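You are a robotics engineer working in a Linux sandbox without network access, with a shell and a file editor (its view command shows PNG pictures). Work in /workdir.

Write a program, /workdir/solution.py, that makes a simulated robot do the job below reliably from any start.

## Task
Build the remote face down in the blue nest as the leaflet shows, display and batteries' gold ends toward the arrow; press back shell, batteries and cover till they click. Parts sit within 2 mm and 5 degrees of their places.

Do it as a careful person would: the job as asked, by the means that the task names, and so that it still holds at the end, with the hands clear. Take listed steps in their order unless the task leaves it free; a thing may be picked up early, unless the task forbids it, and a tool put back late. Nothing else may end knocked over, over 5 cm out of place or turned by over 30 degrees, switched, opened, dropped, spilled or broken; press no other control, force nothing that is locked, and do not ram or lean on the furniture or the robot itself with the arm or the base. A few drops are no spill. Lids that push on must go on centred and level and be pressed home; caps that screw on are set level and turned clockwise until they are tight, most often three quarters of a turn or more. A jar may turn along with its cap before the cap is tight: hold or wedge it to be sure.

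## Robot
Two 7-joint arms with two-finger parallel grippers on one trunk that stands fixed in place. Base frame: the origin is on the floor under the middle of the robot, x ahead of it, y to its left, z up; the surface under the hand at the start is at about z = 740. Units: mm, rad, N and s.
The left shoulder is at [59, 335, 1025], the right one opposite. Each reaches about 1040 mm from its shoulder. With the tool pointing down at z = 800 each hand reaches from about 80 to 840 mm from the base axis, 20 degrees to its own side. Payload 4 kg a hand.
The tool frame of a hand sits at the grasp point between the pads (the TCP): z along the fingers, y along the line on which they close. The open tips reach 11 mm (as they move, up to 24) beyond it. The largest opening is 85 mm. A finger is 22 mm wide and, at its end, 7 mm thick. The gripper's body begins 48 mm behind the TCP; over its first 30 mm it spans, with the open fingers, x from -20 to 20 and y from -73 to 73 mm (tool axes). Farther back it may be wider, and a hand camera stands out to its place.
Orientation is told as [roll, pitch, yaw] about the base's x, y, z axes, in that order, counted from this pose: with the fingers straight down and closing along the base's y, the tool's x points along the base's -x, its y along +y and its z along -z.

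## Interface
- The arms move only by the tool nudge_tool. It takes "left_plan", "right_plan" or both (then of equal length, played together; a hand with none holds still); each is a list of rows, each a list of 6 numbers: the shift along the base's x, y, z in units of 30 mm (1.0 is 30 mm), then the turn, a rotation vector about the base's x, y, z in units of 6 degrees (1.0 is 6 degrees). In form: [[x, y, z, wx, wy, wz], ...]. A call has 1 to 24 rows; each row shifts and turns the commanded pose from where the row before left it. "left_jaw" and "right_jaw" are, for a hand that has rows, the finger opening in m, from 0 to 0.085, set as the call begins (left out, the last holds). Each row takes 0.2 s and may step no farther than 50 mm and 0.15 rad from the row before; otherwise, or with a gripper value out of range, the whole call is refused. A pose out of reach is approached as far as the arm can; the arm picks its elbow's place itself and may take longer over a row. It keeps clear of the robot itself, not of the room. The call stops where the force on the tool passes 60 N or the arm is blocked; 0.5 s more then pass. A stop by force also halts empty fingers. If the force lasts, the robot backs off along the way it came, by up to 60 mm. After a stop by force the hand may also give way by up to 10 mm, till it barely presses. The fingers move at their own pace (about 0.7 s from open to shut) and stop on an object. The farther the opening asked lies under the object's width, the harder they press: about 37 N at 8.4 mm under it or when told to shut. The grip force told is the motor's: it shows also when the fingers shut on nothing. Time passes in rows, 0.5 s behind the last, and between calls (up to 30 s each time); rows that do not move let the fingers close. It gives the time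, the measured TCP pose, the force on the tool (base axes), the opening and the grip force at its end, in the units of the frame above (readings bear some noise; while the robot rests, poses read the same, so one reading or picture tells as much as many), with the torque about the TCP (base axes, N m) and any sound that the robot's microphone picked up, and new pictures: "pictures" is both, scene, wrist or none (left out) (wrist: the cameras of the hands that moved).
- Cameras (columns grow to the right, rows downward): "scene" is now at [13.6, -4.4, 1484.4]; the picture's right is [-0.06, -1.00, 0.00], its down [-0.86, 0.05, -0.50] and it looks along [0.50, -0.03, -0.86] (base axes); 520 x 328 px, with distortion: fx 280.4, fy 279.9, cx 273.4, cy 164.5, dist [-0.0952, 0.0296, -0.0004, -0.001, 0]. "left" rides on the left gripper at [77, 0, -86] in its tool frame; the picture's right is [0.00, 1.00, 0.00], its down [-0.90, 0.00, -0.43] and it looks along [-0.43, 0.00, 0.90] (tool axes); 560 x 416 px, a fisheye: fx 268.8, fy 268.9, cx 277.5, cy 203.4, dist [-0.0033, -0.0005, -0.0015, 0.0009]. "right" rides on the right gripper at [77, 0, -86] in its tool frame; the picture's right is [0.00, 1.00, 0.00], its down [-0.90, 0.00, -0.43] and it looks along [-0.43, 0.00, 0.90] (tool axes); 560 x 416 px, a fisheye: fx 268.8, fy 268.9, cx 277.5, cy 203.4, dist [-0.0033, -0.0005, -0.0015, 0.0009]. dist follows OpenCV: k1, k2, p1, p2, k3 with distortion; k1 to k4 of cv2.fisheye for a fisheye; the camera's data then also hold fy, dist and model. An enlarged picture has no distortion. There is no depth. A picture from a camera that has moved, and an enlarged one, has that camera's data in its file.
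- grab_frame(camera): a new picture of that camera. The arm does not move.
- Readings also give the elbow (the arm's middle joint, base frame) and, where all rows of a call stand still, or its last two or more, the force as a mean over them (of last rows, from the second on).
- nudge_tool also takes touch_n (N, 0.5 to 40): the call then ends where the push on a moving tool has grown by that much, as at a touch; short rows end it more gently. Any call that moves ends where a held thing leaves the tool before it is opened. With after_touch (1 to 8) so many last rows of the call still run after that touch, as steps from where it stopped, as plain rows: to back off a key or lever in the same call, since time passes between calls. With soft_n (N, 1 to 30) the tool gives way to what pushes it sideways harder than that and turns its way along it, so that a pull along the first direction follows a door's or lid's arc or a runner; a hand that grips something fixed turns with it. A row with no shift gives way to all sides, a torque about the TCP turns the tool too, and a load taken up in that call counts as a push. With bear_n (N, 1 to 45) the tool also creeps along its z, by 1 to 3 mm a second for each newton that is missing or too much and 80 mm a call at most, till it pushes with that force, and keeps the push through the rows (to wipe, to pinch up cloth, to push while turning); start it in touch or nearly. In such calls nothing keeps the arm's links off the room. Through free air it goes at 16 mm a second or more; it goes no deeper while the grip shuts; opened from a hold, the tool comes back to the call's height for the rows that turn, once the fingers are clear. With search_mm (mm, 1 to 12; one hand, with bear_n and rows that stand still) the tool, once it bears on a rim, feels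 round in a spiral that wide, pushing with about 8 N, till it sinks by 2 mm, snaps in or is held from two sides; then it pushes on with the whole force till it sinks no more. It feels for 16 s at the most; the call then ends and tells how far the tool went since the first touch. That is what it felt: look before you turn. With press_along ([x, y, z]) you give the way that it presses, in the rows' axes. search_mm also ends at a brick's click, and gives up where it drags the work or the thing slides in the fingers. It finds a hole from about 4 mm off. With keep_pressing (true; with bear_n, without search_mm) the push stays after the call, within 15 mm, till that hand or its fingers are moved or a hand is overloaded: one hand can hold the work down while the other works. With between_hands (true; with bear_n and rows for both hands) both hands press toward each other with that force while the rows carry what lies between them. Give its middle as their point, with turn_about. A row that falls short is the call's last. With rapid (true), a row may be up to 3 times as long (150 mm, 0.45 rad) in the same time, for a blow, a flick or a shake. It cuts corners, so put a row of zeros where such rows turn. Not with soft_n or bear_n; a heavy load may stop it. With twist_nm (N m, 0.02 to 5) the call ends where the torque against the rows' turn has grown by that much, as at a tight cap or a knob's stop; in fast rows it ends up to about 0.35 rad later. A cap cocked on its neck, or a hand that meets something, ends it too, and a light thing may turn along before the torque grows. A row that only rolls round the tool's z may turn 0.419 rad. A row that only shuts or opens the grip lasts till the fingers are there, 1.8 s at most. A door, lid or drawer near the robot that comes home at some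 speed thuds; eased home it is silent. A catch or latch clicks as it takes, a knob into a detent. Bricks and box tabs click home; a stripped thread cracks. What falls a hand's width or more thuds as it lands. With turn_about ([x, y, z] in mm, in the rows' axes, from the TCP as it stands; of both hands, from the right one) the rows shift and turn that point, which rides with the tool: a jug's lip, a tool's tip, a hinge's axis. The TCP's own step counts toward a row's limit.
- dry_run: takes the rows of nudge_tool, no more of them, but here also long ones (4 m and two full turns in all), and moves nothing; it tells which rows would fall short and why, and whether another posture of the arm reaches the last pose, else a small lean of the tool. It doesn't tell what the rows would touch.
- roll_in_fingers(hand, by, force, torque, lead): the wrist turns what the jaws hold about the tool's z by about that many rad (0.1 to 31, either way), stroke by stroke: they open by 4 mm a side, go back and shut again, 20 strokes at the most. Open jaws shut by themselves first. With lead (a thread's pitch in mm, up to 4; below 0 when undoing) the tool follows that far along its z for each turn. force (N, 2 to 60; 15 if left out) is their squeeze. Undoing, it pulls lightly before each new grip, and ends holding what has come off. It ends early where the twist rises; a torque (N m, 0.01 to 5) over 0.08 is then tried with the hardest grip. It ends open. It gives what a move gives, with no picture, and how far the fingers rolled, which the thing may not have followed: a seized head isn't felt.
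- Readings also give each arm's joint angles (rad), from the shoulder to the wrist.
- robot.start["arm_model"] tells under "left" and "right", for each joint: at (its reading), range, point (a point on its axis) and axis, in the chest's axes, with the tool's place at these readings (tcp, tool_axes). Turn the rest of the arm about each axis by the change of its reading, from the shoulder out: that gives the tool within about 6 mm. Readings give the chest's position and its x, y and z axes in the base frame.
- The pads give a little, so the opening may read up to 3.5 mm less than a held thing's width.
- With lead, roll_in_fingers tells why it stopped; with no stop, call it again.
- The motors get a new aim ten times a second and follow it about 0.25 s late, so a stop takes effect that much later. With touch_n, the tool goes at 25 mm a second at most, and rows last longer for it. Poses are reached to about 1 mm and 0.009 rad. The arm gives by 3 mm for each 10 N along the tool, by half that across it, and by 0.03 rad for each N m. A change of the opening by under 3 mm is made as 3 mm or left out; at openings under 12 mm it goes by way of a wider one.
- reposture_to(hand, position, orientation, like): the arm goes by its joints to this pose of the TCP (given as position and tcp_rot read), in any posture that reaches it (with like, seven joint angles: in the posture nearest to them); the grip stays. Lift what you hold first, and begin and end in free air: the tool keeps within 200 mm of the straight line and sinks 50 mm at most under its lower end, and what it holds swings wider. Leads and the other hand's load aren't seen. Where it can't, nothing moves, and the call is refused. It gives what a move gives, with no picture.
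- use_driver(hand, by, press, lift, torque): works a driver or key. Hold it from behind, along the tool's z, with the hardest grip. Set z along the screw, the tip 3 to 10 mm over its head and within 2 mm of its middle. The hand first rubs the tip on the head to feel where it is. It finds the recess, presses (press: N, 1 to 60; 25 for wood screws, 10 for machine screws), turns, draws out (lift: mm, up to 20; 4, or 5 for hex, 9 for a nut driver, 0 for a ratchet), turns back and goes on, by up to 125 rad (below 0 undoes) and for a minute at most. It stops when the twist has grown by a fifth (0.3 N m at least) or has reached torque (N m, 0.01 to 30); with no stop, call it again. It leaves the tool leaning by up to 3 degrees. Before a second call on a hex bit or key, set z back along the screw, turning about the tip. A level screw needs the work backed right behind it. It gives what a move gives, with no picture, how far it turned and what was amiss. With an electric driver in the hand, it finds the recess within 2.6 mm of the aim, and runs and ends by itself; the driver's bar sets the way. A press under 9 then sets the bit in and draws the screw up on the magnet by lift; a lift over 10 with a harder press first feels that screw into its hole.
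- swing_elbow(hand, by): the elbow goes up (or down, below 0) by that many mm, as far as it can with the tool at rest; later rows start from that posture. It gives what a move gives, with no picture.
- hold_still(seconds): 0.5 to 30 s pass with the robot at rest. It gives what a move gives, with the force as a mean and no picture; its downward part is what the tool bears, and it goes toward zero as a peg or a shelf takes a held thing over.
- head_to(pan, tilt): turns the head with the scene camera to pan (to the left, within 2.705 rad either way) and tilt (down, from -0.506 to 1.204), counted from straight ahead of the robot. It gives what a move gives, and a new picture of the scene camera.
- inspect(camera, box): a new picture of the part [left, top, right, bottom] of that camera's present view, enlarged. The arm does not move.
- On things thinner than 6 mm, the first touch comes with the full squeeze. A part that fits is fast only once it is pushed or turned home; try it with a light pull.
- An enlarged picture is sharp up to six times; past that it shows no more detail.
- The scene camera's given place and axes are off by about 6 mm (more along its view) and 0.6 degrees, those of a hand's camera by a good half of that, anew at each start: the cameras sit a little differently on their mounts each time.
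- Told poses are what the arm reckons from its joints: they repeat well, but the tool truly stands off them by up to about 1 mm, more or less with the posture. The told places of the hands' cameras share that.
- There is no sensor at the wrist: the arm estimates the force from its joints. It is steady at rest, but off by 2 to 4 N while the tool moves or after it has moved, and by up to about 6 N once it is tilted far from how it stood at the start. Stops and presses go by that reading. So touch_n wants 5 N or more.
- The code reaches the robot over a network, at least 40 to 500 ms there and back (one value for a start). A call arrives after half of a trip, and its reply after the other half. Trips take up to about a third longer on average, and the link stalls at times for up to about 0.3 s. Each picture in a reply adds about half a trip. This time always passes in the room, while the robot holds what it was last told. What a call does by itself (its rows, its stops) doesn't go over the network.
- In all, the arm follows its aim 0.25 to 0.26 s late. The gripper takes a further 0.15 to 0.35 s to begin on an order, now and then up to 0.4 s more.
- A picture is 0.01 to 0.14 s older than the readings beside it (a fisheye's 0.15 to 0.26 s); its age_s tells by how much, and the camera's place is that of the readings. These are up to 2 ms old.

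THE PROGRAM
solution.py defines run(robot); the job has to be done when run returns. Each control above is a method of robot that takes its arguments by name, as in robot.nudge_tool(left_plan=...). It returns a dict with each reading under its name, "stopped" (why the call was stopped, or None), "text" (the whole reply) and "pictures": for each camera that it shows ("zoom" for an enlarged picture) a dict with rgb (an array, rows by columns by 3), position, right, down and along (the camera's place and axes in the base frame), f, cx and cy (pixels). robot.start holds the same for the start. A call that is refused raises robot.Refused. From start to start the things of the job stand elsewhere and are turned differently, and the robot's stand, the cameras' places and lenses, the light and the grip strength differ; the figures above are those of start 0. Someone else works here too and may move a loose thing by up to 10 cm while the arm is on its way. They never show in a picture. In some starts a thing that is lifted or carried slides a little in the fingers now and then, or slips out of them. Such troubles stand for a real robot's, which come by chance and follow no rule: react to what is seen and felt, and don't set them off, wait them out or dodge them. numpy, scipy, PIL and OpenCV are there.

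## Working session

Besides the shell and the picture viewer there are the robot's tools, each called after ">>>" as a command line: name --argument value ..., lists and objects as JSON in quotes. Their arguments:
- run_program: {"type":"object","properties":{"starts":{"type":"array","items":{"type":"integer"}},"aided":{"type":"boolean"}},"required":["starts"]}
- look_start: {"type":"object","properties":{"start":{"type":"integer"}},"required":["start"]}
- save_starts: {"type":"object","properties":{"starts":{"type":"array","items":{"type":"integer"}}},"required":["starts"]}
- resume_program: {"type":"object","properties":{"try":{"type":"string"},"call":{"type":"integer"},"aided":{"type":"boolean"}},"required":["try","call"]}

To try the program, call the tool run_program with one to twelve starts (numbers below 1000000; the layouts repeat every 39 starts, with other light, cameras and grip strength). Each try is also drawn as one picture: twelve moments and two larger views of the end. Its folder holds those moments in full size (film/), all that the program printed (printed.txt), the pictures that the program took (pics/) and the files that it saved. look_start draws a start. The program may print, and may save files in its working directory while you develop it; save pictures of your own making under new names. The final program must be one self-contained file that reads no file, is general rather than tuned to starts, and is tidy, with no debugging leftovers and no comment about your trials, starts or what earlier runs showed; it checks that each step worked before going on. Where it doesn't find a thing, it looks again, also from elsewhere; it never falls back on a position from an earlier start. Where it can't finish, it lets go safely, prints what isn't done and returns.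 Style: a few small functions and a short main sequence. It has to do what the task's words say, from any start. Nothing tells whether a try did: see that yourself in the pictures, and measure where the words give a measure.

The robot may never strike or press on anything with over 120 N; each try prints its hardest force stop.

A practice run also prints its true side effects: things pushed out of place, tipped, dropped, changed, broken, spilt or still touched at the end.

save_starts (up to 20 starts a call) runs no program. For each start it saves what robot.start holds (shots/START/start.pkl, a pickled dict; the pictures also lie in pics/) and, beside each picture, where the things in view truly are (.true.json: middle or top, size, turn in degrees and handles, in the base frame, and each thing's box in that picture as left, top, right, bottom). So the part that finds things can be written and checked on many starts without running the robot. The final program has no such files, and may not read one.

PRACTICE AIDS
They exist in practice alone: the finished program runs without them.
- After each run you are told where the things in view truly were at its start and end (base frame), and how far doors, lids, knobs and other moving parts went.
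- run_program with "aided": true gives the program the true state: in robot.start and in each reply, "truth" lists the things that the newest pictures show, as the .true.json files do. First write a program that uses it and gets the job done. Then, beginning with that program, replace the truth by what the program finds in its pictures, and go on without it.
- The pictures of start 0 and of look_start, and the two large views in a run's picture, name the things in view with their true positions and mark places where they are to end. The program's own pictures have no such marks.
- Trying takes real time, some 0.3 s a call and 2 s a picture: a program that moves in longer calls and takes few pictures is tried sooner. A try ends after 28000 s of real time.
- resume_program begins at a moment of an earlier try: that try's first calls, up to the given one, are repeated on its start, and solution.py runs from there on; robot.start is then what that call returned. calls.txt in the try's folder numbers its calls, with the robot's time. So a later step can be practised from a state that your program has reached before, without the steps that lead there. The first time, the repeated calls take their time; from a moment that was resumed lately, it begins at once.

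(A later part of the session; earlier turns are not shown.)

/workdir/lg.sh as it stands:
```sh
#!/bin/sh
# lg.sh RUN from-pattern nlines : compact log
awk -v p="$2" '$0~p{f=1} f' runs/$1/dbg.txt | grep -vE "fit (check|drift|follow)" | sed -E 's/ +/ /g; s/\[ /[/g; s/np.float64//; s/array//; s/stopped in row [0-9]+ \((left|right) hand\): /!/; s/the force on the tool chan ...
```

```bash
cd /workdir && ./lg.sh 060_start156 "untangle" 170 190
```

```text
untangle front shell 
 set_aside front shell 
 pick front shell ('left', ([-0. , -0. , 21.4, -0. , 0. , 0. ]), 50.6, (-0.1))
 fit pick FRONT [22] q0.87 [28.6 181.2 0. -148.3 0.7 -0.4] d [0.5 0.4 0.1 -0. -0.1 -0. ]
 mv l t148 [28.4 181. 20.2 -148.4 0.8 -0.5] miss [-0.1 0.1 -0.5] F [1.4, 1.2, 0.6] w 56.5 0.1 
 mv l t150 [28.6 180.9 21.8 -148.3 1. -0.6] miss F [1.2, 2.4, 2.8] w 50.5 18.3 
 mv l t163 [-235.2 -94.4 9.8 0. 0.4 -0.2] miss [0.2 0.2 3. ] F [-0.7, -0.3, 0.1] w 50.5 19.0 !touch
 mv l t165 [-235.3 -94.5 9.8 0.1 -0.1 -0.2] miss F [-0.3, -0.3, 0.4] w 55.5 0.1 
work_loose front shell 
 locate front shell 
 => front shell FRONT [-235.8 -95.1 -11.7 -0.1 -0.3 0.6] 
 caught [-35.7 -16.6 0.1 148.2 1.4 -0.4] host [-235.8 -95.1 -11.7 -0.1 -0.3 0.6]
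 brace front shell 
 set_aside front shell 
 pick front shell ('right', ([0. , -0. , 21.3, -0. , 0. , 0. ]), 50.6, (-0.0))
 fit pick FRONT [27] q0.85 [-236.2 -94. -11.7 0.6 -0.2 0.6] d [-0.4 1.1 -0. 0.6 0.1 -0. ]
 mv r t189 [-236.4 -94.6 8. 0.5 -0.2 0.4] miss [-0.1 -0.4 -0.9] F [-0.9, -1.3, 1.7] w 57.2 0.0 
 mv r t191 [-236.4 -94.4 9.7 0.7 -0.1 0.4] miss F [-0.6, -1.9, 4.6] w 50.8 19.2 
 mv r t198 [-110.9 -73.4 9.4 1.2 0. -0.1] miss [0.2 -0.1 2. ] F [-0.9, -0.3, 4.2] w 50.8 18.4 
 mv r t200 [-110.9 -73.3 7.6 1.2 0. -0.1] miss F [-0.7, 0.4, 1.3] w 55.5 0.2 
work_loose front shell 
 locate front shell 
 => front shell FRONT [-111. -73.6 -11.2 1.1 0.2 -1.2] 
 caught [-35.8 -16.2 -0. 148.1 -1.9 -2.3] host [-111. -73.6 -11.2 1.1 0.2 -1.2]
 push_out front shell 
 mv r t220 [-151.4 -66.5 16.3 -88.8 20.8 -0.2] miss [0.1 0.2 3.7] F [-1.0, -0.8, 1.4] w 20.0 0.0 !touch
 mv r t221 [-151.2 -66.3 16. -88.7 20.8 -0.1] miss [0.2 0.2 5.7] F [-3.6, -2.7, 11.1] w 20.0 1.1 
 mv r t225 [-150.9 -74.8 15.8 -87.5 22.9 0.5] miss [-0.1 19.7 5.5] F [4.1, 29.2, 2.3] w 20.5 2.2 
 mv r t229 [-151.8 -75.6 16. -86.8 23.5 0.7] miss [-1.2 27.4 6.7] F [4.9, 38.5, 1.3] w 20.8 1.9 
 mv r t250 [-154.5 -77. 16.5 -86.8 23.6 0.5] miss [-3.9 27.6 8.2] F [0.3, 38.5, 6.1] w 20.8 2.4 
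 mv r t272 [-156.8 -78.4 16.1 -86.7 23.6 0.2] miss [-6.2 27.7 8.8] F [-2.6, 38.0, 7.7] w 20.8 3.0 
 mv r t293 [-158. -79.6 16.2 -86.7 23.5 0.1] miss [-7.5 27.7 9.3] F [-5.9, 36.9, 10.6] w 21.2 1.9 
 mv r t314 [-158.4 -80.4 16. -86.8 23.5 0. ] miss [-7.9 27.8 8.6] F [-5.2, 37.4, 8.8] w 21.2 2.7 
 mv r t336 [-159.4 -81.5 16. -86.8 23.5 -0.1] miss [-8.9 27.7 8.6] F [-6.6, 37.1, 9.5] w 21.2 2.8 
 mv r t357 [-159.7 -82.5 16.4 -86.8 23.5 -0.1] miss [-9.2 27.7 8.9] F [-6.7, 36.8, 9.5] w 21.2 3.2 
 mv r t379 [-160. -83.7 16.3 -86.8 23.5 -0.3] miss [-9.6 27.7 8.5] F [-7.8, 36.5, 10.1] w 21.5 3.1 
 mv r t400 [-159.7 -84.7 16.2 -86.9 23.5 -0.3] miss [-9.3 27.7 8.2] F [-6.4, 37.0, 9.7] w 21.5 3.4 
 mv r t421 [-159.6 -85.9 16.4 -87.1 23.7 -0.4] miss [-9.2 27.7 8.1] F [-6.8, 37.0, 9.8] w 22.0 19.5 
 mv r t443 [-160.2 -87.2 16.5 -87.1 23.7 -0.5] miss [-9.8 27.7 7.8] F [-7.2, 37.3, 8.3] w 22.0 19.3 
 mv r t464 [-160. -87.8 18. -87.2 23.7 -0.5] miss [-9.7 27.7 8.2] F [-7.9, 35.5, 10.6] w 21.5 18.2 
 mv r t486 [-148.3 -111.7 18.9 -88.5 21.4 0.3] miss [2.3 -3.2 7.1] F [-2.3, 0.0, 3.2] w 19.5 0.0 !the held thing left the tool; the commanded pose is now the 
 mv r t488 [-147.8 -110.6 18.1 -88.9 20.6 0.2] miss [2.8 -2.1 6.3] F [-2.4, -5.3, 13.4] w 20.5 1.4 
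 mv r t490 [-150.8 -108.3 36.1 -88.7 20.9 -0.1] miss [-0.2 0.2 -0.7] F [-0.4, 0.1, 1.0] w 19.5 0.0 
work_loose front shell 
 locate front shell 
 => front shell FRONT [-120.8 -75.9 -11.1 5. 0.1 -1.8] 
 caught [-37.2 -25.7 -0.2 148.6 0.7 -3.6] host [-120.8 -75.9 -11.1 5. 0.1 -1.8]
 brace front shell 
 set_aside front shell 
 pick front shell ('right', ([2.1, 0. , 22.5, -0. , -12. , 0. ]), 50.6, (0.5))
 fit pick FRONT [36] q0.93 [-121.2 -75.5 -11.2 4.9 0.1 -1.8] d [-0.3 0.4 -0. -0.1 -0. -0. ]
 mv r t517 [-119. -74.4 10.4 5.4 -11.9 -1.8] miss [0.1 0.3 -0.2] F [-1.4, -0.3, 0.4] w 56.5 0.1 
 mv r t519 [-118.9 -74.6 12. 5.4 -11.9 -1.7] miss F [0.0, 0.8, 3.0] w 50.8 18.8 
 mv r t525 [-106.4 -73.1 16.4 0.7 -12.1 0. ] miss [0.7 0.3 7.2] F [-1.0, 0.2, 2.8] w 50.8 19.4 !touch
 mv r t527 [-107.7 -73. 17.5 1.2 -12.1 0. ] miss F [-1.1, 0.0, 1.2] w 55.5 0.2 
work_loose front shell 
 locate front shell 
 => front shell FRONT [-108.9 -73.2 -11.5 0.3 -0.1 -1.7] 
 caught [-36.7 -25.8 -0.2 148.6 1.9 -2.1] host [-108.9 -73.2 -11.5 0.3 -0.1 -1.7]
 push_out front shell 
 mv r t547 [-151.9 -71.5 17. -89.6 20.2 -0. ] miss [0.6 -0.2 4.7] F [-0.1, -0.5, 2.3] w 11.2 0.4 !touch
 mv r t548 [-151.6 -71.3 16.6 -89.6 20.3 0.2] miss [0.3 0.2 5.6] F [-3.5, -2.5, 11.6] w 11.2 0.6 
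 mv r t553 [-152.2 -80. 16.4 -88.4 22. 0.9] miss [-0.5 19.5 5.4] F [1.0, 25.2, 4.6] w 11.2 0.8 
 mv r t556 [-152.8 -81.5 16.9 -87.9 22.8 1.1] miss [-1.2 26.6 6.9] F [0.6, 35.3, 4.3] w 11.5 2.1 
 mv r t579 [-150.7 -100.2 18.6 -88.7 21. 0.9] miss [1. 10.7 9.1] F [0.3, 12.7, 14.0] w 9.2 0.1 
 mv r t602 [-148.8 -125.8 17.9 -89.5 21.3 1. ] miss [2.7 2.5 6.7] F [0.4, 2.8, 10.9] w 9.2 0.2 
 mv r t624 [-148.8 -126. 16.9 -89.8 19.9 0.8] miss [2.8 -1.9 5.7] F [-1.8, -4.8, 11.2] w 10.8 0.2 
 mv r t626 [-149.2 -125.2 17. -89.6 20.1 0.8] miss [2.4 -1.1 5.8] F [-1.8, -4.0, 11.5] w 10.8 0.4 
 mv r t628 [-151.9 -124. 36.1 -89.6 20.1 0.3] miss [-0.3 0.1 -0.1] F [-2.0, -0.4, 0.5] w 10.5 0.0 
work_loose front shell 
 locate front shell 
 => front shell FRONT [-113.5 -74.8 -11.2 3.6 -0.3 -3.4] 
 caught [-37.3 -26.8 -0.9 148.6 -2.7 -2.5] host [-113.5 -74.8 -11.2 3.6 -0.3 -3.4]
 brace front shell 
 set_aside front shell 
 pick front shell ('right', ([0.7, -1.2, 21.7, -1.4, -22. , 3.6]), 50.6, (4.8))
 fit pick FRONT [45] q0.90 [-113.7 -74.8 -11.2 3.5 -0.2 -3.4] d [-0.2 0.1 -0. -0.1 0. 0. ]
 mv r t648 [-113.7 -74.2 10. 3.2 -22.3 -0. ] miss [-0.6 0.5 0.2] F [-2.4, 1.3, 1.8] w 56.8 0.1 
 mv r t650 [-112.8 -74.1 11.6 3.4 -22.3 0. ] miss F [-2.9, 0.0, 5.9] w 50.5 19.3 
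 mv r t656 [-108.5 -75.2 13.3 -0.8 -22. 3.8] miss [-0.2 0.7 4.6] F [-1.9, 0.9, 2.0] w 50.5 19.5 !touch
 mv r t658 [-108.5 -75.2 13.4 -0.8 -22. 3.8] miss F [-2.0, 0.7, 2.1] w 56.0 0.1 
work_loose front shell 
 locate front shell 
 => front shell FRONT [-109.6 -74.3 -11.4 0.8 -0.2 -1.4] 
 caught [-37.1 -26.6 -0.2 148.9 1. -1.7] host [-109.6 -74.3 -11.4 0.8 -0.2 -1.4]
 push_out front shell 
 mv r t678 [-153.2 -73.9 17.1 -89.1 20.7 0.1] miss [0.6 -0.1 4.8] F [-1.0, -0.7, 5.3] w 10.5 0.1 !touch
 mv r t679 [-152.9 -73.8 16.7 -89. 20.7 0.2] miss [0.3 0.1 5.6] F [-3.3, -2.3, 14.7] w 10.8 0.5 
 mv r t683 [-153.2 -81.1 16.5 -88.1 22.5 1.1] miss [-0.5 20.8 5.4] F [3.4, 28.7, 3.1] w 11.2 1.9 
 mv r t686 [-153.6 -82.1 16.7 -87.6 23.1 1.3] miss [-1. 27.2 6.6] F [3.8, 36.5, 2.9] w 11.2 1.9 
 mv r t710 [-149.8 -124.7 18.3 -89.2 21.5 1. ] miss [2.6 2.1 6.7] F [-0.5, 0.6, 11.3] w 10.5 0.1 
 mv r t732 [-150.8 -123.4 17.9 -89.5 20.2 0.7] miss [1.7 -1.6 4.9] F [-1.2, -5.3, 10.5] w 10.5 0.1 
 mv r t733 [-150.5 -122.8 17.9 -89.5 20.3 0.7] miss [2. -1. 4.9] F [-0.8, -3.0, 10.5] w 10.5 0.1 
 mv r t735 [-152.5 -121.6 38. -89.4 20.4 0.4] miss [0. 0.2 0. ] F [-1.5, 0.6, 1.5] w 10.5 0.1 
work_loose front shell 
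 locate front shell 
 => front shell FRONT [-118.9 -74.6 -11.3 4.2 -0.2 -2.9] 
 caught [-36.9 -28.3 -0.9 150.2 -2.4 -3. ] host [-118.9 -74.6 -11.3 4.2 -0.2 -2.9]
 push_out front shell 
 mv r t753 [-162.7 -77.8 17. -85.9 19.4 0.1] miss [0.3 0.2 4.4] F [-0.7, -0.7, 2.5] w 10.8 0.5 !touch
 mv r t754 [-162.2 -77.3 16.5 -85.7 19. 0.3] miss [0.5 0.5 5.5] F [-1.0, -1.7, 15.5] w 10.8 0.5 
 mv r t759 [-162.7 -84.9 16.9 -84.4 21.1 0.9] miss [-2.1 20.8 5.9] F [-0.3, 28.0, 4.6] w 11.5 1.6 
 mv r t762 [-163.3 -86. 16.9 -83.9 21.8 1.1] miss [-3.3 27.2 6.9] F [-0.5, 36.9, 4.1] w 12.0 3.1 
 mv r t784 [-166.1 -88.3 17. -83.9 21.8 0.7] miss [-6.3 27.4 8. ] F [-4.8, 35.8, 7.4] w 12.0 2.4 
 mv r t807 [-161.5 -104.5 19.2 -83.9 21.8 1.2] miss [-2.7 26.2 7.4] F [1.2, 36.8, 7.6] w 10.8 0.1 
 mv r t829 [-157.3 -128.4 17.9 -85.9 18.8 0.7] miss [1.8 -2. 4.6] F [-0.3, -2.1, 11.3] w 10.8 0.1 
 mv r t830 [-157.1 -127.9 17.8 -85.7 18.9 0.7] miss [2. -1.5 4.5] F [-0.5, -1.2, 11.3] w 10.8 0.1 
 mv r t832 [-159.5 -126.6 38.5 -85.7 19.1 0.2] miss [-0.4 -0.2 0.2] F [-0.5, 1.0, 0.2] w 10.8 0.0 
work_loose front shell 
 locate front shell 
 => front shell FRONT [-128.7 -76.3 -11.4 5.4 0.1 -1.4] 
 caught [-37.2 -31.1 0.1 151.5 1.2 -4.6] host [-128.7 -76.3 -11.4 5.4 0.1 -1.4]
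 brace front shell 
 set_aside front shell 
 pick front shell ('right', ([2.1, 0. , 22.5, 0. , -12. , 0. ]), 50.6, (0.5))
 fit pick FRONT [58] q0.95 [-128.7 -76.1 -11.3 5.3 0. -1.4] d [-0. 0.2 0.1 -0.1 -0.1 -0. ]
 mv r t856 [-126.3 -75.3 10.6 5.6 -11.9 -1.4] miss [0.3 0. 0.1] F [-0.7, -0.9, 1.1] w 56.5 0.1 
 mv r t858 [-126.2 -75.9 11.3 5.6 -12. -1.4] miss F [-1.3, -0.2, 2.6] w 50.5 19.7 
 mv r t864 [-106.4 -73. 16.2 0.9 -12.4 0.1] miss [0.2 0.4 7.6] F [-2.2, 0.3, 1.8] w 50.5 19.3 !touch
 mv r t866 [-106.6 -74.1 17.1 0.5 -11.5 -0.2] miss F [-1.3, 0.2, 0.6] w 56.0 0.1 
work_loose front shell 
 locate front shell 
 => front shell FRONT [-108.8 -74.7 -9.3 0.4 -1.8 -1.3] 
 caught [-37. -30.9 -0.7 151.9 1.7 -2.3] host [-108.8 -74.7 -9.3 0.4 -1.8 -1.3]
 brace front shell 
 set_aside front shell 
 pick front shell ('right', ([0.7, -0. , 24. , -0. , -22. , 0. ]), 50.6, (22.0))
 fit pick FRONT [63] q0.94 [-108.5 -74.2 -9.2 0.3 -1.8 -1.3] d [0.3 0.4 0. -0. -0. -0. ]
 mv r t883 [-108.6 -73.7 13.9 0.8 -23.7 -1.7] miss [-0.1 0. -0.2] F [-1.1, 3.0, 1.1] w 56.5 0.3 
 mv r t885 [-107.9 -73.4 14.4 1.2 -23.7 -1.5] miss F [-3.1, 3.8, 2.9] w 50.5 19.2 
 mv r t892 [-107.1 -73. 14.8 0.9 -22. 0.3] miss [0.8 0.3 5.2] F [-1.7, 1.1, 2.0] w 50.5 18.8 !touch
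 mv r t894 [-108.6 -74. 15.1 1.2 -22. -0.2] miss F [-0.6, 0.2, 0.3] w 55.5 0.0 
work_loose front shell 
 locate front shell 
 => front shell FRONT [-109.6 -74.2 -11. 1.2 -0.2 -2.8] 
 caught [-37.1 -31.1 -1. 152.1 -4.5 -3.4] host [-109.6 -74.2 -11. 1.2 -0.2 -2.8]
 push_out front shell 
 mv r t914 [-154.2 -78.4 17.4 -88.8 18.9 0.2] miss [0.2 -0. 4.5] F [-1.6, 1.6, 1.5] w 11.2 0.0 !touch
 mv r t915 [-153.4 -77.7 17.1 -88.7 19. 0.4] miss [0.8 0.7 5.7] F [-1.5, 1.0, 5.6] w 11.2 0.5 
 mv r t920 [-154. -85.6 16.6 -87.3 21.2 0.9] miss [-0.5 20.8 5.2] F [1.7, 27.9, 5.5] w 11.5 1.2 
 mv r t923 [-154.5 -86.7 16.7 -86.8 21.9 1. ] miss [-1.1 27.1 6.3] F [1.7, 37.3, 4.5] w 11.5 0.7 
 mv r t944 [-157.6 -89.2 18.5 -86.8 21.8 0.8] miss [-4.3 27.3 9. ] F [-2.6, 34.4, 9.5] w 11.5 1.9 
 mv r t967 [-154.9 -100.2 19.4 -87.6 21.8 0.8] miss [-1.7 27.1 7.9] F [-1.3, 36.3, 6.7] w 10.5 0.1 
 mv r t989 [-157.6 -101.5 20. -87.7 21.9 0.5] miss [-4.5 27.7 7.9] F [-3.6, 37.7, 8.3] w 10.8 0.1 
 mv r t1011 [-150.3 -127.8 19.6 -88.6 19. 0.7] miss [2.9 -1.7 5.2] F [0.3, -4.5, 12.1] w 11.2 0.4 
 mv r t1012 [-150.3 -126.8 19.6 -88.7 19.1 0.7] miss [2.9 -0.7 5.2] F [-0.3, -4.0, 12.1] w 11.2 0.2 
 mv r t1014 [-152.7 -125.9 39.3 -88.7 19.2 0.1] miss [0.5 0.2 -0.1] F [-2.6, 1.1, -0.9] w 11.2 0.2 
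work_loose front shell 
 locate front shell 
 => front shell FRONT [-114.8 -102. -8.4 8.2 -1.9 -0.6] 
 caught [-37.5 -32.9 -0.8 154.1 0.4 -3.8] host [-114.8 -102. -8.4 8.2 -1.9 -0.6]
 brace front shell 
 set_aside front shell 
 pick front shell ('right', ([2.1, 0. , 22.5, -0. , -12. , -0. ]), 50.6, (0.5))
 fit pick FRONT [72] q0.97 [-115.3 -102.1 -8.4 8.1 -1.9 -0.6] d [-0.6 0. -0. -0. -0. -0. ]
 mv r t1038 [-114.2 -102. 12.8 8.6 -13.8 -0.4] miss [-0.2 -0.3 -0.6] F [-1.6, 0.9, 1.5] w 57.2 0.1 
 mv r t1040 [-114.1 -101.8 13.2 8.6 -13.9 -0.5] miss F [-1.6, 0.9, 2.0] w 50.8 18.6 
 mv r t1042 [-106.7 -73. 34.3 0.9 -12.4 -0.1] miss [-0.2 0.4 1.7] F [-1.4, 1.3, 0.2] w 46.8 0.2 !the held thing left the tool; the commanded pose is now the 
Setback: the right arm did not get through: !the held thing left the tool; the commanded pose is now the measured one
work_loose front shell 
 locate front shell 
 => front shell FRONT [-106. -85.3 -9.1 7.6 -1.8 -2.1] 
 caught [-36.8 -32.5 -1.4 154.2 0.4 -3.9] host [-106. -85.3 -9.1 7.6 -1.8 -2.1]
 brace front shell 
 set_aside front shell 
 pick front shell ('right', ([2.1, 0. , 22.5, 180. , 12. , 0. ]), 50.6, (0.5))
 fit pick FRONT [77] q0.97 [-105.9 -84.9 -9.1 7.7 -1.8 -2.1] d [0.1 0.4 0. 0.1 -0. 0. ]
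 mv r t1066 [-104.5 -83.4 11.8 -171.6 13.8 2.3] miss [0.1 0.5 -0.3] F [-1.5, 0.5, 2.1] w 56.5 0.1 
 mv r t1068 [-104.5 -83.5 12.1 -171.7 14. 1.8] miss F [-1.8, 1.1, 1.9] w 50.5 19.4 
 mv r t1074 [-107.2 -73.4 16.3 -179.3 12.3 -0.3] miss [-0.2 0.1 9.2] F [-2.5, -0.7, 1.8] w 50.5 19.5 !touch
```

```bash
cd /workdir && for d in runs/05[7-9]_start* runs/060_start*; do echo "${d##*/}: $(grep -E '=> display DISPLAY.*off|^ *slide display|^ *pick display' $d/dbg.txt | sed -E 's/.*off //; s/ +/ /g; s/ pick display.*/P/; s/ slide display.*/S/' | tr '\n' ' ' | cut -c1-230)"; done
```

```text
057_start101: pick display ('left', array([-14. , 0. , 23.2, 180. , 0. , 0. ]), 38, np.float64(0.2)) [-0.2 0.1 -0.5 -0.6 -1. 0.4] 
057_start110: pick display ('left', array([-14. , -0. , 23.2, 0. , 0. , -0. ]), 38, np.float64(0.2)) [-0.4 0.3 -0.3 0. -0.6 0.2] 
057_start78: 
057_start85: 
057_start86: pick display ('left', array([-14. , -0. , 23.2, 0. , 0. , 0. ]), 38, np.float64(0.4)) [-0.5 0.2 -0.1 -0. -0.8 0.2] 
057_start92: pick display ('left', array([-12.3, 0. , 24.4, -0. , -12. , 0. ]), 38, np.float64(0.7)) [ 0.3 0.8 -0.3 -2.2 -0.8 2.7] 
057_start94: P pick display ('left', array([-14. , 0. , 23.2, -0. , 0. , -0. ]), 38, np.float64(0.3)) [-0.1 -0. -0.6 0.6 -0.9 0. ] 
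058_start117: pick display ('right', array([-12.3, 0. , 24.4, 0. , -12. , 0. ]), 38, np.float64(0.6)) [ 0.1 0.2 -0.9 -0.1 -1.2 0.4] 
058_start124: P pick display ('left', array([-14. , -0. , 23.2, -0. , 0. , 0. ]), 38, np.float64(0.3)) [ 0.3 -0.3 -0.4 0. -0.9 0.1] 
058_start125: pick display ('left', array([-14. , 0. , 23.2, 0. , 0. , 0. ]), 38, np.float64(0.4)) [-0.3 0. -0.2 0.2 -0.6 0.1] 
058_start69: pick display ('left', array([-14. , 0. , 23.2, 180. , 0. , 0. ]), 38, np.float64(0.1)) [-0.4 0.2 0.1 -0.3 -1.4 0.6] 
058_start74: pick display ('left', array([-14. , 0. , 23.2, 180. , 0. , 0. ]), 38, np.float64(-0.0)) [-0.2 -0. -0.1 -0.2 -0.9 0.3] 
058_start77: pick display ('left', array([-14. , 0. , 23.2, 180. , 0. , 0. ]), 38, np.float64(0.1)) [-0.1 -0. 0. 0. -0.3 -0.6] 
058_start89: slide display  pick display ('left', array([-10. , 0. , 24.5, 0. , -22. , -0. ]), 38, np.float64(1.8)) [ 1.1 -1.3 0.8 0.2 -0.4 0.2] 
059_start108: pick display ('left', array([-12.3, 0. , 24.4, 180. , 12. , 0. ]), 38, np.float64(0.6)) [-1.6 1.1 1. -0.4 -0.3 0. ] slide display  [-0.4 0.2 -0.5 -0.1 -0.6 -0.1] 
059_start52: pick display ('left', array([-14. , -0. , 23.2, 180. , 0. , 0. ]), 38, np.float64(0.1)) [ 0.2 0.2 0.6 0. -0.1 0.5] 
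059_start54: pick display ('left', array([-14. , 0. , 24.5, -0. , -22. , -0. ]), 38, np.float64(1.8)) [-0.3 1.8 0.4 -0.9 -1.1 2.1] slide display  [-0.5 0.1 -0. 0.5 -0.6 -0.3] 
059_start56: P pick display ('left', array([-14. , 0. , 23.2, 0. , 0. , -0. ]), 38, np.float64(0.3)) [-0.2 1.2 -0. -0.3 -1.2 2.7] 
059_start57: pick display ('left', array([-14. , 0. , 23.2, 180. , 0. , 0. ]), 38, np.float64(0.0)) [-0.1 0.1 -0.1 -0.7 -0.6 -0.1] 
059_start58: pick display ('left', array([-12.3, 0. , 24.4, 0. , -12. , -0. ]), 38, np.float64(0.6)) [-1.3 0.4 0.2 -0.6 0.6 0.2] 
059_start59: pick display ('left', array([-12.3, 0. , 24.4, 180. , 12. , 0. ]), 38, np.float64(0.5)) [-0.2 -0.1 0.2 -0.3 -0.3 -0. ] 
060_start131: pick display ('left', array([-12.3, 0. , 24.4, 0. , -12. , -0. ]), 38, np.float64(0.7)) [-0.3 -0.2 -0.6 -0.4 -1.3 -0.3] 
060_start133: pick display ('left', array([-14. , 0. , 23.8, 180. , 0. , 0. ]), 38, np.float64(2.9)) [-0.3 0.3 -0. 0. -0.1 0.1] [-1.9 1.4 1.5 2.4 -0.1 0.3] slide display  [-1.8 0.9 1.7 0.5 -0.4 0.1] slide display  [-0.3 1.3 0.5 1.1 -0.9 2.2] 
060_start140: pick display ('left', array([-14. , 0. , 23.2, 180. , 0. , 0. ]), 38, np.float64(0.2)) [-1.4 -0.1 1. -0.5 1.7 -1.2] 
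060_start149: pick display ('left', array([-14. , 0. , 23.2, -0. , 0. , -0. ]), 38, np.float64(0.2)) [-0. -0.2 -0.6 0.2 -0.8 0.1] 
060_start156: 
060_start163: P pick display ('left', array([-14. , 0. , 23.3, 0. , 0. , 0. ]), 38, np.float64(0.3)) [-0. 0.1 -0.2 0.8 -0.8 0. ] 
060_start164: pick display ('left', array([-14. , -0. , 23.2, -0. , 0. , -0. ]), 38, np.float64(0.4)) [-0.4 -0.2 -0.4 -0. -0.7 0. ] 
```

```bash
cd /workdir && ls runs/060_start133 runs/060_start133/film | head -40; cat runs/060_start133/printed.txt | tail -30
```

```text
runs/060_start133:
calls.txt
dbg.txt
film
film.png
log.pkl
moves.pkl
pics
printed.txt
solution.py
state.pkl

runs/060_start133/film:
00_0s.png
01_49s.png
02_90s.png
03_201s.png
04_293s.png
05_483s.png
06_725s.png
07_1085s.png
08_1272s.png
09_1569s.png
10_1834s.png
11_2226s.png
The remote is built.
```

```bash
cd /workdir && for r in 059_start59 059_start56 058_start89 057_start92 060_start140 059_start58 060_start133 059_start52; do echo == $r; grep -E "fit check DISPLAY|pick (display|keypad|infra|circ)|slide|insert (display|keypad|infra|circ)|fit follow" runs/$r/dbg.txt | sed -E 's/ +/ /g; s/\(.*//; s/ d \[.*//' | awk '/insert display/{f=1} /insert circ/{f=0} f' | cut -c1-110; done
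```

```text
== 059_start59
== 059_start56
== 058_start89
== 057_start92
== 060_start140
== 059_start58
== 060_start133
== 059_start52
```

```bash
cd /workdir && for r in 059_start59 059_start56 058_start89 057_start92 060_start140 059_start58 060_start133 059_start52; do echo == $r; grep -E "fit check DISPLAY|pick (display|keypad|infra|circ)|slide|fit follow" runs/$r/dbg.txt | sed -E 's/ +/ /g; s/\(.*//; s/ d \[.*//' | awk '/pick display/{f=1} /pick circ/{f=0} f' | cut -c1-110; done
```

```text
== 059_start59
pick display 
 fit follow_shell RIM [33, 34] q1.00 [-0.7 0.4 -0.1 -0.2 -0.1 -0. ]
 fit check DISPLAY [33, 34] q0.87 [44.6 0.3 0.8 -0.5 -0.4 -0. ]
pick keypad 
 fit follow_shell RIM [40, 41] q0.98 [-0. -0. -0.1 -0.1 0. 0. ]
slide keypad 
 fit follow_shell RIM [42, 43] q1.00 [ 0.1 0.1 -0.1 -0.2 -0. -0. ]
pick infrared window 
 fit follow_shell RIM [49, 50] q0.95 [-0.3 0.2 -0.1 -0.2 0.1 -0. ]
 fit follow_shell RIM [49, 50] q0.94 [-0.3 0.2 -0.3 -0.2 0.1 -0. ]
 fit follow_shell RIM [49, 50] q0.94 [-0.4 0.2 -0.4 -0.2 0.1 -0. ]
 fit follow_shell RIM [53, 54] q0.96 [-0.4 0.1 -0.1 -0.2 0. 0. ]
 fit follow_shell RIM [53, 54] q0.95 [-0.5 0.1 -0.2 -0.2 -0.1 -0.6]
 fit follow_shell RIM [53, 54] q0.95 [-0.5 0.1 -0.2 -0.2 -0.1 -0.5]
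 fit check DISPLAY [53, 54] q0.93 [45.4 -0.1 -0.2 -0.6 -1.7 0.9]
 fit follow_shell RIM [55, 56] q0.91 [-0.5 0.1 -0.3 -0.2 0. -0. ]
 fit follow_shell RIM [55, 56] q0.90 [-0.5 0.1 -0.5 -0.2 -0.1 -0. ]
 fit follow_shell RIM [55, 56] q0.89 [-0.6 0.1 -0.5 -0.2 -0.2 -0. ]
 fit follow_shell RIM [57, 58] q0.96 [-0.6 0.2 -0.3 -0.2 -0.1 -0. ]
== 059_start56
 pick display 
 fit check DISPLAY [36, 37] q0.99 [-200.5 110.4 -11.8 0. -0.1 0.6]
pick display 
 fit follow_shell RIM [41, 42] q0.98 [ 0. 0.3 -0.1 -0.1 0.1 0. ]
 fit check DISPLAY [41, 42] q0.95 [45.3 1.4 0.5 -0.4 -1.1 2.7]
pick keypad 
 fit follow_shell RIM [48, 49] q0.94 [ 0.1 -0.3 0.2 0.4 0. -0. ]
 fit follow_shell RIM [48, 49] q0.95 [ 0.1 -0.3 0.2 0.4 0.1 0.6]
 fit follow_shell RIM [48, 49] q0.95 [ 0.1 -0.3 0.2 0.4 0.1 0.6]
pick infrared window 
 fit follow_shell RIM [55, 56] q0.92 [-0.1 -0.3 -0.6 0.4 -0. -0. ]
 fit follow_shell RIM [55, 56] q0.93 [-0.1 -0.3 -0.6 0.4 -0.1 0.2]
 fit follow_shell RIM [55, 56] q0.93 [-0.1 -0.3 -0.6 0.4 -0.1 0.2]
 fit follow_shell RIM [59, 60] q0.93 [-0.8 0.5 -0.6 -0. 0.1 -0. ]
 fit follow_shell RIM [59, 60] q0.95 [-0.8 0.6 -0.3 -0. 0.4 -2.2]
 fit follow_shell RIM [59, 60] q0.94 [-0.8 0.6 -0.3 -0. 0.4 -2.2]
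 fit check DISPLAY [59, 60] q0.88 [44.4 2.3 0.7 0.3 -0. 2.3]
 fit follow_shell RIM [61, 62] q0.97 [-0.8 0.7 -0.4 -0. 0.1 -0. ]
 fit follow_shell RIM [63, 64] q0.95 [-0.8 0.6 -0.6 0. 0.1 -0. ]
 fit follow_shell RIM [63, 64] q0.96 [-0.8 0.6 -0.5 -0. 0.5 -1.8]
 fit follow_shell RIM [63, 64] q0.96 [-0.8 0.6 -0.5 -0. 0.4 -1.8]
== 058_start89
pick display 
 fit follow_shell RIM [65, 66] q1.00 [-0. 0.5 -0.3 0.4 0.1 -0. ]
 fit check DISPLAY [65, 66] q0.99 [46.6 -0.4 1.2 0.6 -0.3 0.2]
pick keypad 
 fit follow_shell RIM [72, 73] q0.75 [-0.1 0.7 -0.3 0.5 0.1 -0. ]
 fit follow_shell RIM [72, 73] q0.91 [-0. 0.8 -0.6 0.5 0.4 -2. ]
 fit follow_shell RIM [72, 73] q0.91 [-0.1 0.8 -0.6 0.5 0.3 -2. ]
pick infrared window 
 fit follow_shell RIM [79, 80] q0.95 [ 0.8 0.1 0.1 -0.4 -0. -0. ]
 fit follow_shell RIM [79, 80] q0.95 [ 0.9 0.1 0.2 -0.4 0.1 -0.1]
 fit follow_shell RIM [79, 80] q0.95 [ 0.9 0.1 0.2 -0.4 0. -0.1]
== 057_start92
pick display 
 fit follow_shell RIM [96, 97] q1.00 [ 0.1 -0.6 -0.2 0.3 0.1 0. ]
 fit check DISPLAY [96, 97] q0.95 [45.9 0.4 0.5 -2. -0.7 2.7]
pick keypad 
pick keypad 
 fit follow_shell RIM [110, 111] q1.00 [-0.1 -0.6 -0.2 0.3 0.2 -0. ]
pick infrared window 
 fit follow_shell RIM [117, 118] q0.94 [ 0.1 -0.4 -0.6 0.2 0.2 -0. ]
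 fit follow_shell RIM [117, 118] q0.96 [ 0.2 -0.3 -0.7 0.2 0.6 -2.2]
 fit follow_shell RIM [117, 118] q0.96 [ 0.2 -0.3 -0.7 0.2 0.5 -2.2]
== 060_start140
pick display 
 fit follow_shell RIM [62, 63] q1.00 [-0.4 0.2 -0.1 -0.3 0.1 -0.1]
 fit check DISPLAY [62, 63] q0.87 [43.8 -0.1 1.4 -0.8 1.7 -1.2]
pick keypad 
 fit follow_shell RIM [69, 70] q1.00 [-0.7 -0.3 -0. -0.3 -0. -0. ]
pick infrared window 
 fit follow_shell RIM [76, 77] q0.92 [ 0.2 0. -0.4 0.1 0. -0. ]
 fit follow_shell RIM [76, 77] q0.92 [ 0.2 0. -0.4 0.1 -0.1 -0. ]
 fit follow_shell RIM [76, 77] q0.92 [ 0.2 0. -0.4 0.1 -0.1 -0. ]
 fit follow_shell RIM [80, 81] q0.89 [-0.1 -0. 0.1 0.1 -0. -0. ]
 fit follow_shell RIM [80, 81] q0.93 [-0.2 -0.1 -0.3 0.1 -0.3 -1.7]
 fit follow_shell RIM [80, 81] q0.93 [-0.2 -0.1 -0.3 0.2 -0.3 -1.7]
 fit check DISPLAY [80, 81] q0.92 [44.2 -0. 0.6 -0.3 0.8 -0.8]
 fit follow_shell RIM [82, 83] q0.94 [-0. -0.1 -0.1 0.1 0. -0.1]
 fit follow_shell RIM [82, 83] q0.94 [ 0. -0.1 -0.2 0.1 0.1 -1.1]
 fit follow_shell RIM [82, 83] q0.94 [-0. -0.1 -0.2 0.1 0.1 -1.1]
 fit follow_shell RIM [84, 85] q0.94 [-0.1 -0.1 -0.2 0.1 0. -0. ]
 fit follow_shell RIM [84, 85] q0.94 [-0.1 -0.1 -0.3 0.1 0.1 -0.7]
 fit follow_shell RIM [84, 85] q0.94 [-0.1 -0.1 -0.3 0.1 0.1 -0.7]
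== 059_start58
pick display 
 fit follow_shell RIM [30, 31] q0.99 [ 0.3 -0.1 -0.3 0.1 -0.1 -0. ]
 fit check DISPLAY [30, 31] q0.97 [44.5 0.3 0.9 -0.6 0.4 0.2]
pick keypad 
 fit follow_shell RIM [37, 38] q0.97 [ 0.5 -0.2 -0.3 0. -0.1 -0. ]
slide keypad 
 fit follow_shell RIM [39, 40] q1.00 [ 1.2 -0.5 -0.4 -0.1 -0. 0. ]
slide keypad 
 fit follow_shell RIM [41, 42] q0.95 [ 1.2 -0. -0.4 0. -0.1 0. ]
 fit follow_shell RIM [41, 42] q0.98 [ 0.8 -0. -0.6 -0.1 -0.6 1.5]
 fit follow_shell RIM [41, 42] q0.98 [ 0.8 -0. -0.7 -0.1 -0.7 1.6]
slide keypad 
 fit follow_shell RIM [43, 44] q1.00 [ 1.3 -0.6 -0.5 -0.1 -0.1 0. ]
pick keypad 
 fit follow_shell RIM [48, 49] q0.99 [ 0.3 -0. -0.3 0.1 -0.1 0. ]
pick infrared window 
 fit follow_shell RIM [55, 56] q0.97 [-1. -0.2 0.3 0. 0. 0.1]
 fit follow_shell RIM [59, 60] q0.95 [-0.2 -0.2 -0.1 0. -0.2 0. ]
 fit follow_shell RIM [59, 60] q0.97 [-0.2 -0.2 -0.2 0. -0.3 0.4]
 fit follow_shell RIM [59, 60] q0.97 [-0.2 -0.2 -0.2 0. -0.4 0.4]
 fit check DISPLAY [59, 60] q0.94 [44.1 0.1 1.3 -0.6 0.3 0.5]
 fit follow_shell RIM [61, 62] q0.97 [ 0. -0.2 -0. 0. -0.3 0. ]
 fit follow_shell RIM [63, 64] q0.97 [-0.1 -0.1 -0.3 0. -0.3 0. ]
== 060_start133
pick display 
 fit follow_shell RIM [82, 83] q1.00 [ 1.6 -3.7 -0.1 -0. -0. 0. ]
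 fit check DISPLAY [82, 83] q0.89 [46.8 -3.4 0.7 -0. -0.1 0.1]
pick keypad 
 fit follow_shell RIM [89, 90] q1.00 [-0.3 0.6 -0.4 0. -0.2 -0. ]
pick infrared window 
pick infrared window 
pick infrared window 
 fit follow_shell RIM [104, 105] q0.96 [-1.1 -1.8 -0.3 0.3 -0.1 0. ]
 fit follow_shell RIM [104, 105] q0.95 [-1.3 -1.8 -0.4 0.2 -0.3 0.3]
 fit follow_shell RIM [104, 105] q0.95 [-1.3 -1.8 -0.4 0.2 -0.4 0.3]
 fit follow_shell RIM [108, 109] q0.97 [-1.2 -1.9 -0.2 0.3 -0.2 0. ]
 fit check DISPLAY [108, 109] q0.91 [42.1 -0.6 2.4 2.5 -0.6 0.1]
 fit follow_shell RIM [110, 111] q0.97 [-1.1 -2.1 -0.1 0.3 -0.1 0. ]
 fit follow_shell RIM [112, 113] q0.97 [ 1.1 -3.1 -0.3 0.2 -0. 0. ]
 fit follow_shell RIM [114, 115] q0.97 [ 1.2 -3.3 -0.3 0.2 -0. 0. ]
 fit check DISPLAY [114, 115] q0.90 [44.8 -1.7 2. 2.7 -0.2 0.3]
slide display 
 fit follow_shell RIM [116, 117] q0.96 [-0.6 -2. -0.1 0.2 -0.1 0. ]
 fit follow_shell RIM [116, 117] q0.96 [-0.6 -2. -0.2 0.2 -0.2 0.2]
 fit follow_shell RIM [116, 117] q0.96 [-0.6 -2. -0.2 0.2 -0.2 0.2]
 fit check DISPLAY [116, 117] q0.92 [43.1 -1. 2.5 0.7 -0.6 0.1]
slide display 
 fit follow_shell RIM [118, 119] q0.94 [-0.1 1.1 -0.2 0.1 -0.2 -0. ]
 fit follow_shell RIM [118, 119] q0.94 [-0.2 1. -0.2 0.1 -0.4 1. ]
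 fit follow_shell RIM [118, 119] q0.94 [-0.2 1. -0.2 0.1 -0.4 1. ]
 fit check DISPLAY [118, 119] q0.97 [45.1 2.4 1.1 1.2 -1.1 2.2]
 fit follow_shell RIM [122, 123] q0.97 [ 1.7 -3. -0.2 0. 0. 0. ]
 fit check DISPLAY [122, 123] q0.93 [47. -1.8 1.1 1.2 -0.3 2.8]
 fit follow_shell RIM [124, 125] q0.97 [ 1.8 -3.1 -0.2 0.1 -0. 0. ]
 fit follow_shell RIM [126, 127] q0.96 [ 3.6 -1.3 0. 0.1 -0. 0. ]
== 059_start52
pick display 
 fit follow_shell RIM [30, 31] q1.00 [-0. 0.2 0.3 0.1 -0.2 0. ]
 fit check DISPLAY [30, 31] q0.84 [45.7 0.5 1.3 0.1 -0.3 0.5]
pick keypad 
 fit follow_shell RIM [37, 38] q1.00 [ 0.2 0.6 -0.1 0.1 -0.1 0. ]
pick infrared window 
 fit follow_shell RIM [44, 45] q0.94 [ 0.2 0.4 0.1 0.1 -0.1 -0. ]
 fit follow_shell RIM [44, 45] q0.94 [ 0.1 0.4 0. 0. -0.3 0.7]
 fit follow_shell RIM [44, 45] q0.94 [ 0.1 0.4 0. 0. -0.3 0.7]
 fit follow_shell RIM [48, 49] q0.94 [ 0.4 0.5 0.1 0.1 -0.1 -0. ]
 fit follow_shell RIM [48, 49] q0.94 [ 0.3 0.5 0.1 0. -0.3 1. ]
 fit follow_shell RIM [48, 49] q0.94 [ 0.3 0.5 0.1 0. -0.3 1. ]
 fit check DISPLAY [48, 49] q0.95 [46.1 0.4 0.7 0. -1.1 0.2]
 fit follow_shell RIM [50, 51] q0.97 [ 0. 0.2 0.3 0. -0.1 -0. ]
 fit follow_shell RIM [52, 53] q0.97 [ 0. 0.4 -0.2 0. -0.1 -0. ]
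 fit follow_shell RIM [54, 55] q0.92 [ 0.5 -0. 0.3 0.1 -0. 0. ]
 fit follow_shell RIM [54, 55] q0.92 [ 0.5 0. 0.4 0.1 0.1 -0.3]
 fit follow_shell RIM [54, 55] q0.93 [ 0.5 0. 0.4 0.1 0. -0.3]
 fit follow_shell RIM [58, 59] q0.97 [-0. 0.4 0. 0. -0.1 -0. ]
 fit check DISPLAY [58, 59] q0.94 [45.7 0.3 0.8 -0. -1. 0.6]
 fit follow_shell RIM [60, 61] q0.93 [0.4 0.1 0.2 0.1 0. 0.1]
 fit follow_shell RIM [60, 61] q0.93 [0.6 0.1 0.5 0.1 0.1 0.6]
 fit follow_shell RIM [60, 61] q0.93 [0.5 0.1 0.5 0.1 0. 0.6]
 fit follow_shell RIM [62, 63] q0.97 [ 0.1 0.3 -0.2 0.1 -0.1 -0. ]
```

```bash
cd /workdir && ./lg.sh 059_start59 "pick circuit" 60 170; grep -n -i "truth\|display" runs/059_start59/calls.txt | head
```

```text
pick circuit board ('left', ([5.6, -0.9, 30.1, 140. , 12. , 0. ]), 8, (0.1))
 fit pick BOARD [59] q0.96 [-44.2 315.5 -1.4 139. 6.6 7.4] d [0.2 0.8 -0. -0.1 0. -0. ]
 mv l t370 [-47.8 324.7 26.6 -81.4 2.3 -1.3] miss [0.1 -0.2 -0.2] F [0.3, 1.3, 2.3] w 13.7 0.1 
 mv l t372 [-47.9 324.7 26.5 -81.4 2.3 -1.3] miss F [0.2, 1.4, 2.1] w 7.9 32.0 
insert 
 fit measure_grip BOARD [60] q0.85 [-0.9 0.2 31.3 0.3 0.1 -0.3] d [0.3 0.4 0. 0.3 0.3 -0.1]
 fit measure_grip BOARD [60] q0.83 [-0.8 0.1 31.7 0.4 0.6 -0.7] d [0.3 0.3 0.5 0.4 0.8 -0.6]
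 fit measure_grip BOARD [61] q0.86 [-1.6 0.6 16.3 -0.1 0.3 -0.3] d [-0.2 0.3 -0. 0.1 0.2 0. ]
 fit measure_grip BOARD [61] q0.73 [-0.3 0.4 17.3 -0.1 0.1 -1.8] d [1.1 0.1 1. 0.1 0. -1.5]
 mv l t384 [4.3 -1.3 33.9 139.7 12.4 -0.5] miss [0.4 0. 2.7] F [-1.3, 2.2, 4.8] w 7.9 31.6 
 mv l t386 [4. -1.8 31.7 139.7 12.4 -0.5] miss F [-1.3, 2.0, 3.3] w 12.5 0.1 
locate circuit board 
 => circuit board BOARD [-1.3 0.1 4.7 -0. 0.1 -0.1] off [0. 0.3 -0.3 -0. 0.1 -0.1]
locate back shell 
 => back shell BACK [-120.2 -75.3 -9.8 161.7 1.3 2. ] 
pick back shell ('left', ([-6., 0., 24., 0., 0., -0.]), 50.6, (0.2))
 fit pick BACK [70] q0.94 [-120.5 -75.2 -9.8 161.7 1.2 2. ] d [0.3 -0. 0.1 -0. -0. 0. ]
 mv l t416 [-114.5 -75.9 13. 161.4 1.1 1.8] miss [0.5 0.2 -0.6] F [-1.1, 2.3, 0.9] w 56.4 0.1 
 mv l t418 [-114.4 -75.9 13.5 161.4 1.1 1.8] miss F [-1.3, 2.3, 0.8] w 50.4 18.2 
insert 
 fit measure_grip BACK [71] q0.93 [-1.1 -0.8 32.3 -0.2 0.8 -0. ] d [-0.8 -0.4 0.1 -0.3 0.6 -0. ]
 fit measure_grip BACK [71] q0.93 [-1.2 -0.9 32.4 -0.2 0.8 -0.2] d [-0.8 -0.5 0.1 -0.3 0.6 -0.2]
 fit measure_grip BACK [72] q0.92 [-1.3 -0.5 17.5 -0.2 0.3 -0.1] d [-0.2 -0.2 0.1 0. 0.1 -0. ]
 fit measure_grip BACK [72] q0.92 [-1.3 -0.5 17.6 -0.2 0.3 -0.3] d [-0.2 -0.3 0.1 -0. 0. -0.2]
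 mv l t431 [-5.6 0.3 28.3 0.3 -1.1 -0.3] miss [0.5 0.1 1.8] F [-0.6, 2.1, 3.7] w 50.4 18.5 
 mv l t433 [-6.5 0.3 26.5 0.3 -1.1 -0.3] miss F [-0.3, 1.3, 0.6] w 55.9 0.0 
locate back shell 
 => back shell BACK [0. 0.4 5.6 0.5 0.4 0.6] off [0.3 0.8 1. 0.5 0.4 0.6]
press back shell 
 mv l t453 [2.6 -0.2 46.8 0.1 -12.3 -0.2] miss [1. -0.4 37.1] F [-2.4, 2.6, 2.7] w 0.0 21.8 !touch
locate back shell 
 => back shell BACK [-0.3 0.1 4.2 0.3 0.3 -0.1] off [0. 0.4 -0.4 0.2 0.3 -0.1]
locate first battery 
 => first battery BATTERY [-47.1 -291.3 4.8 0.1 0.2 0.6] 
pick first battery ('right', ([-17.1, -0. , 22.6, 0. , -12. , -0. ]), 10.5, (0.7))
 fit pick BATTERY [79] q0.95 [-46.6 -291. 4.8 0.3 0.2 0.6] d [0.6 0.2 0. 0.2 -0. 0. ]
 mv r t487 [-63.7 -291.2 26.4 0.1 -12. 0.9] miss [-0. 0.1 -0.4] F [-0.7, -1.7, 1.1] w 16.3 0.1 
 mv r t489 [-63.8 -291.2 26.4 0.2 -12.1 0.6] miss F [-0.6, -1.3, 1.2] w 10.1 26.8 
insert 
 fit measure_grip BATTERY [80] q0.67 [-46. 12. 45. -0.3 -0. 0.1] d [0.6 -0.2 0. -0.4 0. 0. ]
 fit measure_grip BATTERY [80] q0.70 [-46. 12.1 45. -0.7 -0.1 0.1] d [0.6 -0.1 0. -0.9 -0. -0. ]
 fit measure_grip BATTERY [81] q0.68 [-46.2 11.3 29.6 0.4 -0. 0.1] d [-0.4 0. -0. 0.2 0. -0. ]
 fit measure_grip BATTERY [81] q0.76 [-46.6 11.3 29.8 4.2 -0.4 0.1] d [-0.8 0. 0.2 3.9 -0.4 -0. ]
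 mv r t498 [-62.7 12.1 41.3 0.8 -12.5 -0.2] miss [0.5 0.5 3.9] F [-1.4, -1.6, 6.3] w 10.1 26.7 
 mv r t500 [-62.6 11.8 42.3 0.8 -12.4 -0.3] miss F [0.7, -1.4, 2.2] w 15.1 0.0 
 mv r t502 [-63.1 11.9 52.5 0.8 -12.4 -0.3] miss [-0.5 0.1 -4.8] F [0.4, -2.6, 1.0] w 15.1 0.1 
locate first battery 
 => first battery BATTERY [-46.3 12. 19.6 1.4 3.6 0.2] off [-0.3 -0.2 5.6 1.3 3.6 0.2]
press first battery 
 mv r t523 [-43.6 12.8 44.7 -179.7 12.2 -0.3] miss [1. 0.8 32.5] F [-4.3, -1.5, 5.1] w 0.0 21.7 !touch
 mv r t525 [-45.4 11.3 63.4 179.9 11.7 0.2] miss [-0.9 -0.7 -1.8] F [-2.2, -1.0, 0.1] w 0.0 26.1 
locate first battery 
 => first battery BATTERY [-46.2 12.7 14.2 1.6 2.9 0.1] off [-0.3 0.3 0.2 1.5 2.9 0.1]
locate second battery 
 => second battery BATTERY [-47.6 -216.1 4.9 0.1 0.5 0.2] 
pick second battery ('right', ([13.4, -0. , 22.6, 0. , -12. , 0. ]), 10.5, (0.6))
 fit pick BATTERY [88] q0.96 [-46.9 -216.2 4.9 0.1 0.5 0.2] d [0.7 -0.2 0. -0. -0. 0. ]
 mv r t551 [-33.2 -216.6 26.2 0.5 -11.6 0.2] miss [0.1 -0.4 -0.5] F [-0.5, -1.2, 0.5] w 16.1 0.2 
 mv r t553 [-33.2 -216.3 26.5 0.5 -11.6 0.2] miss F [-0.4, -0.9, 0.0] w 10.1 27.2 
insert 
```

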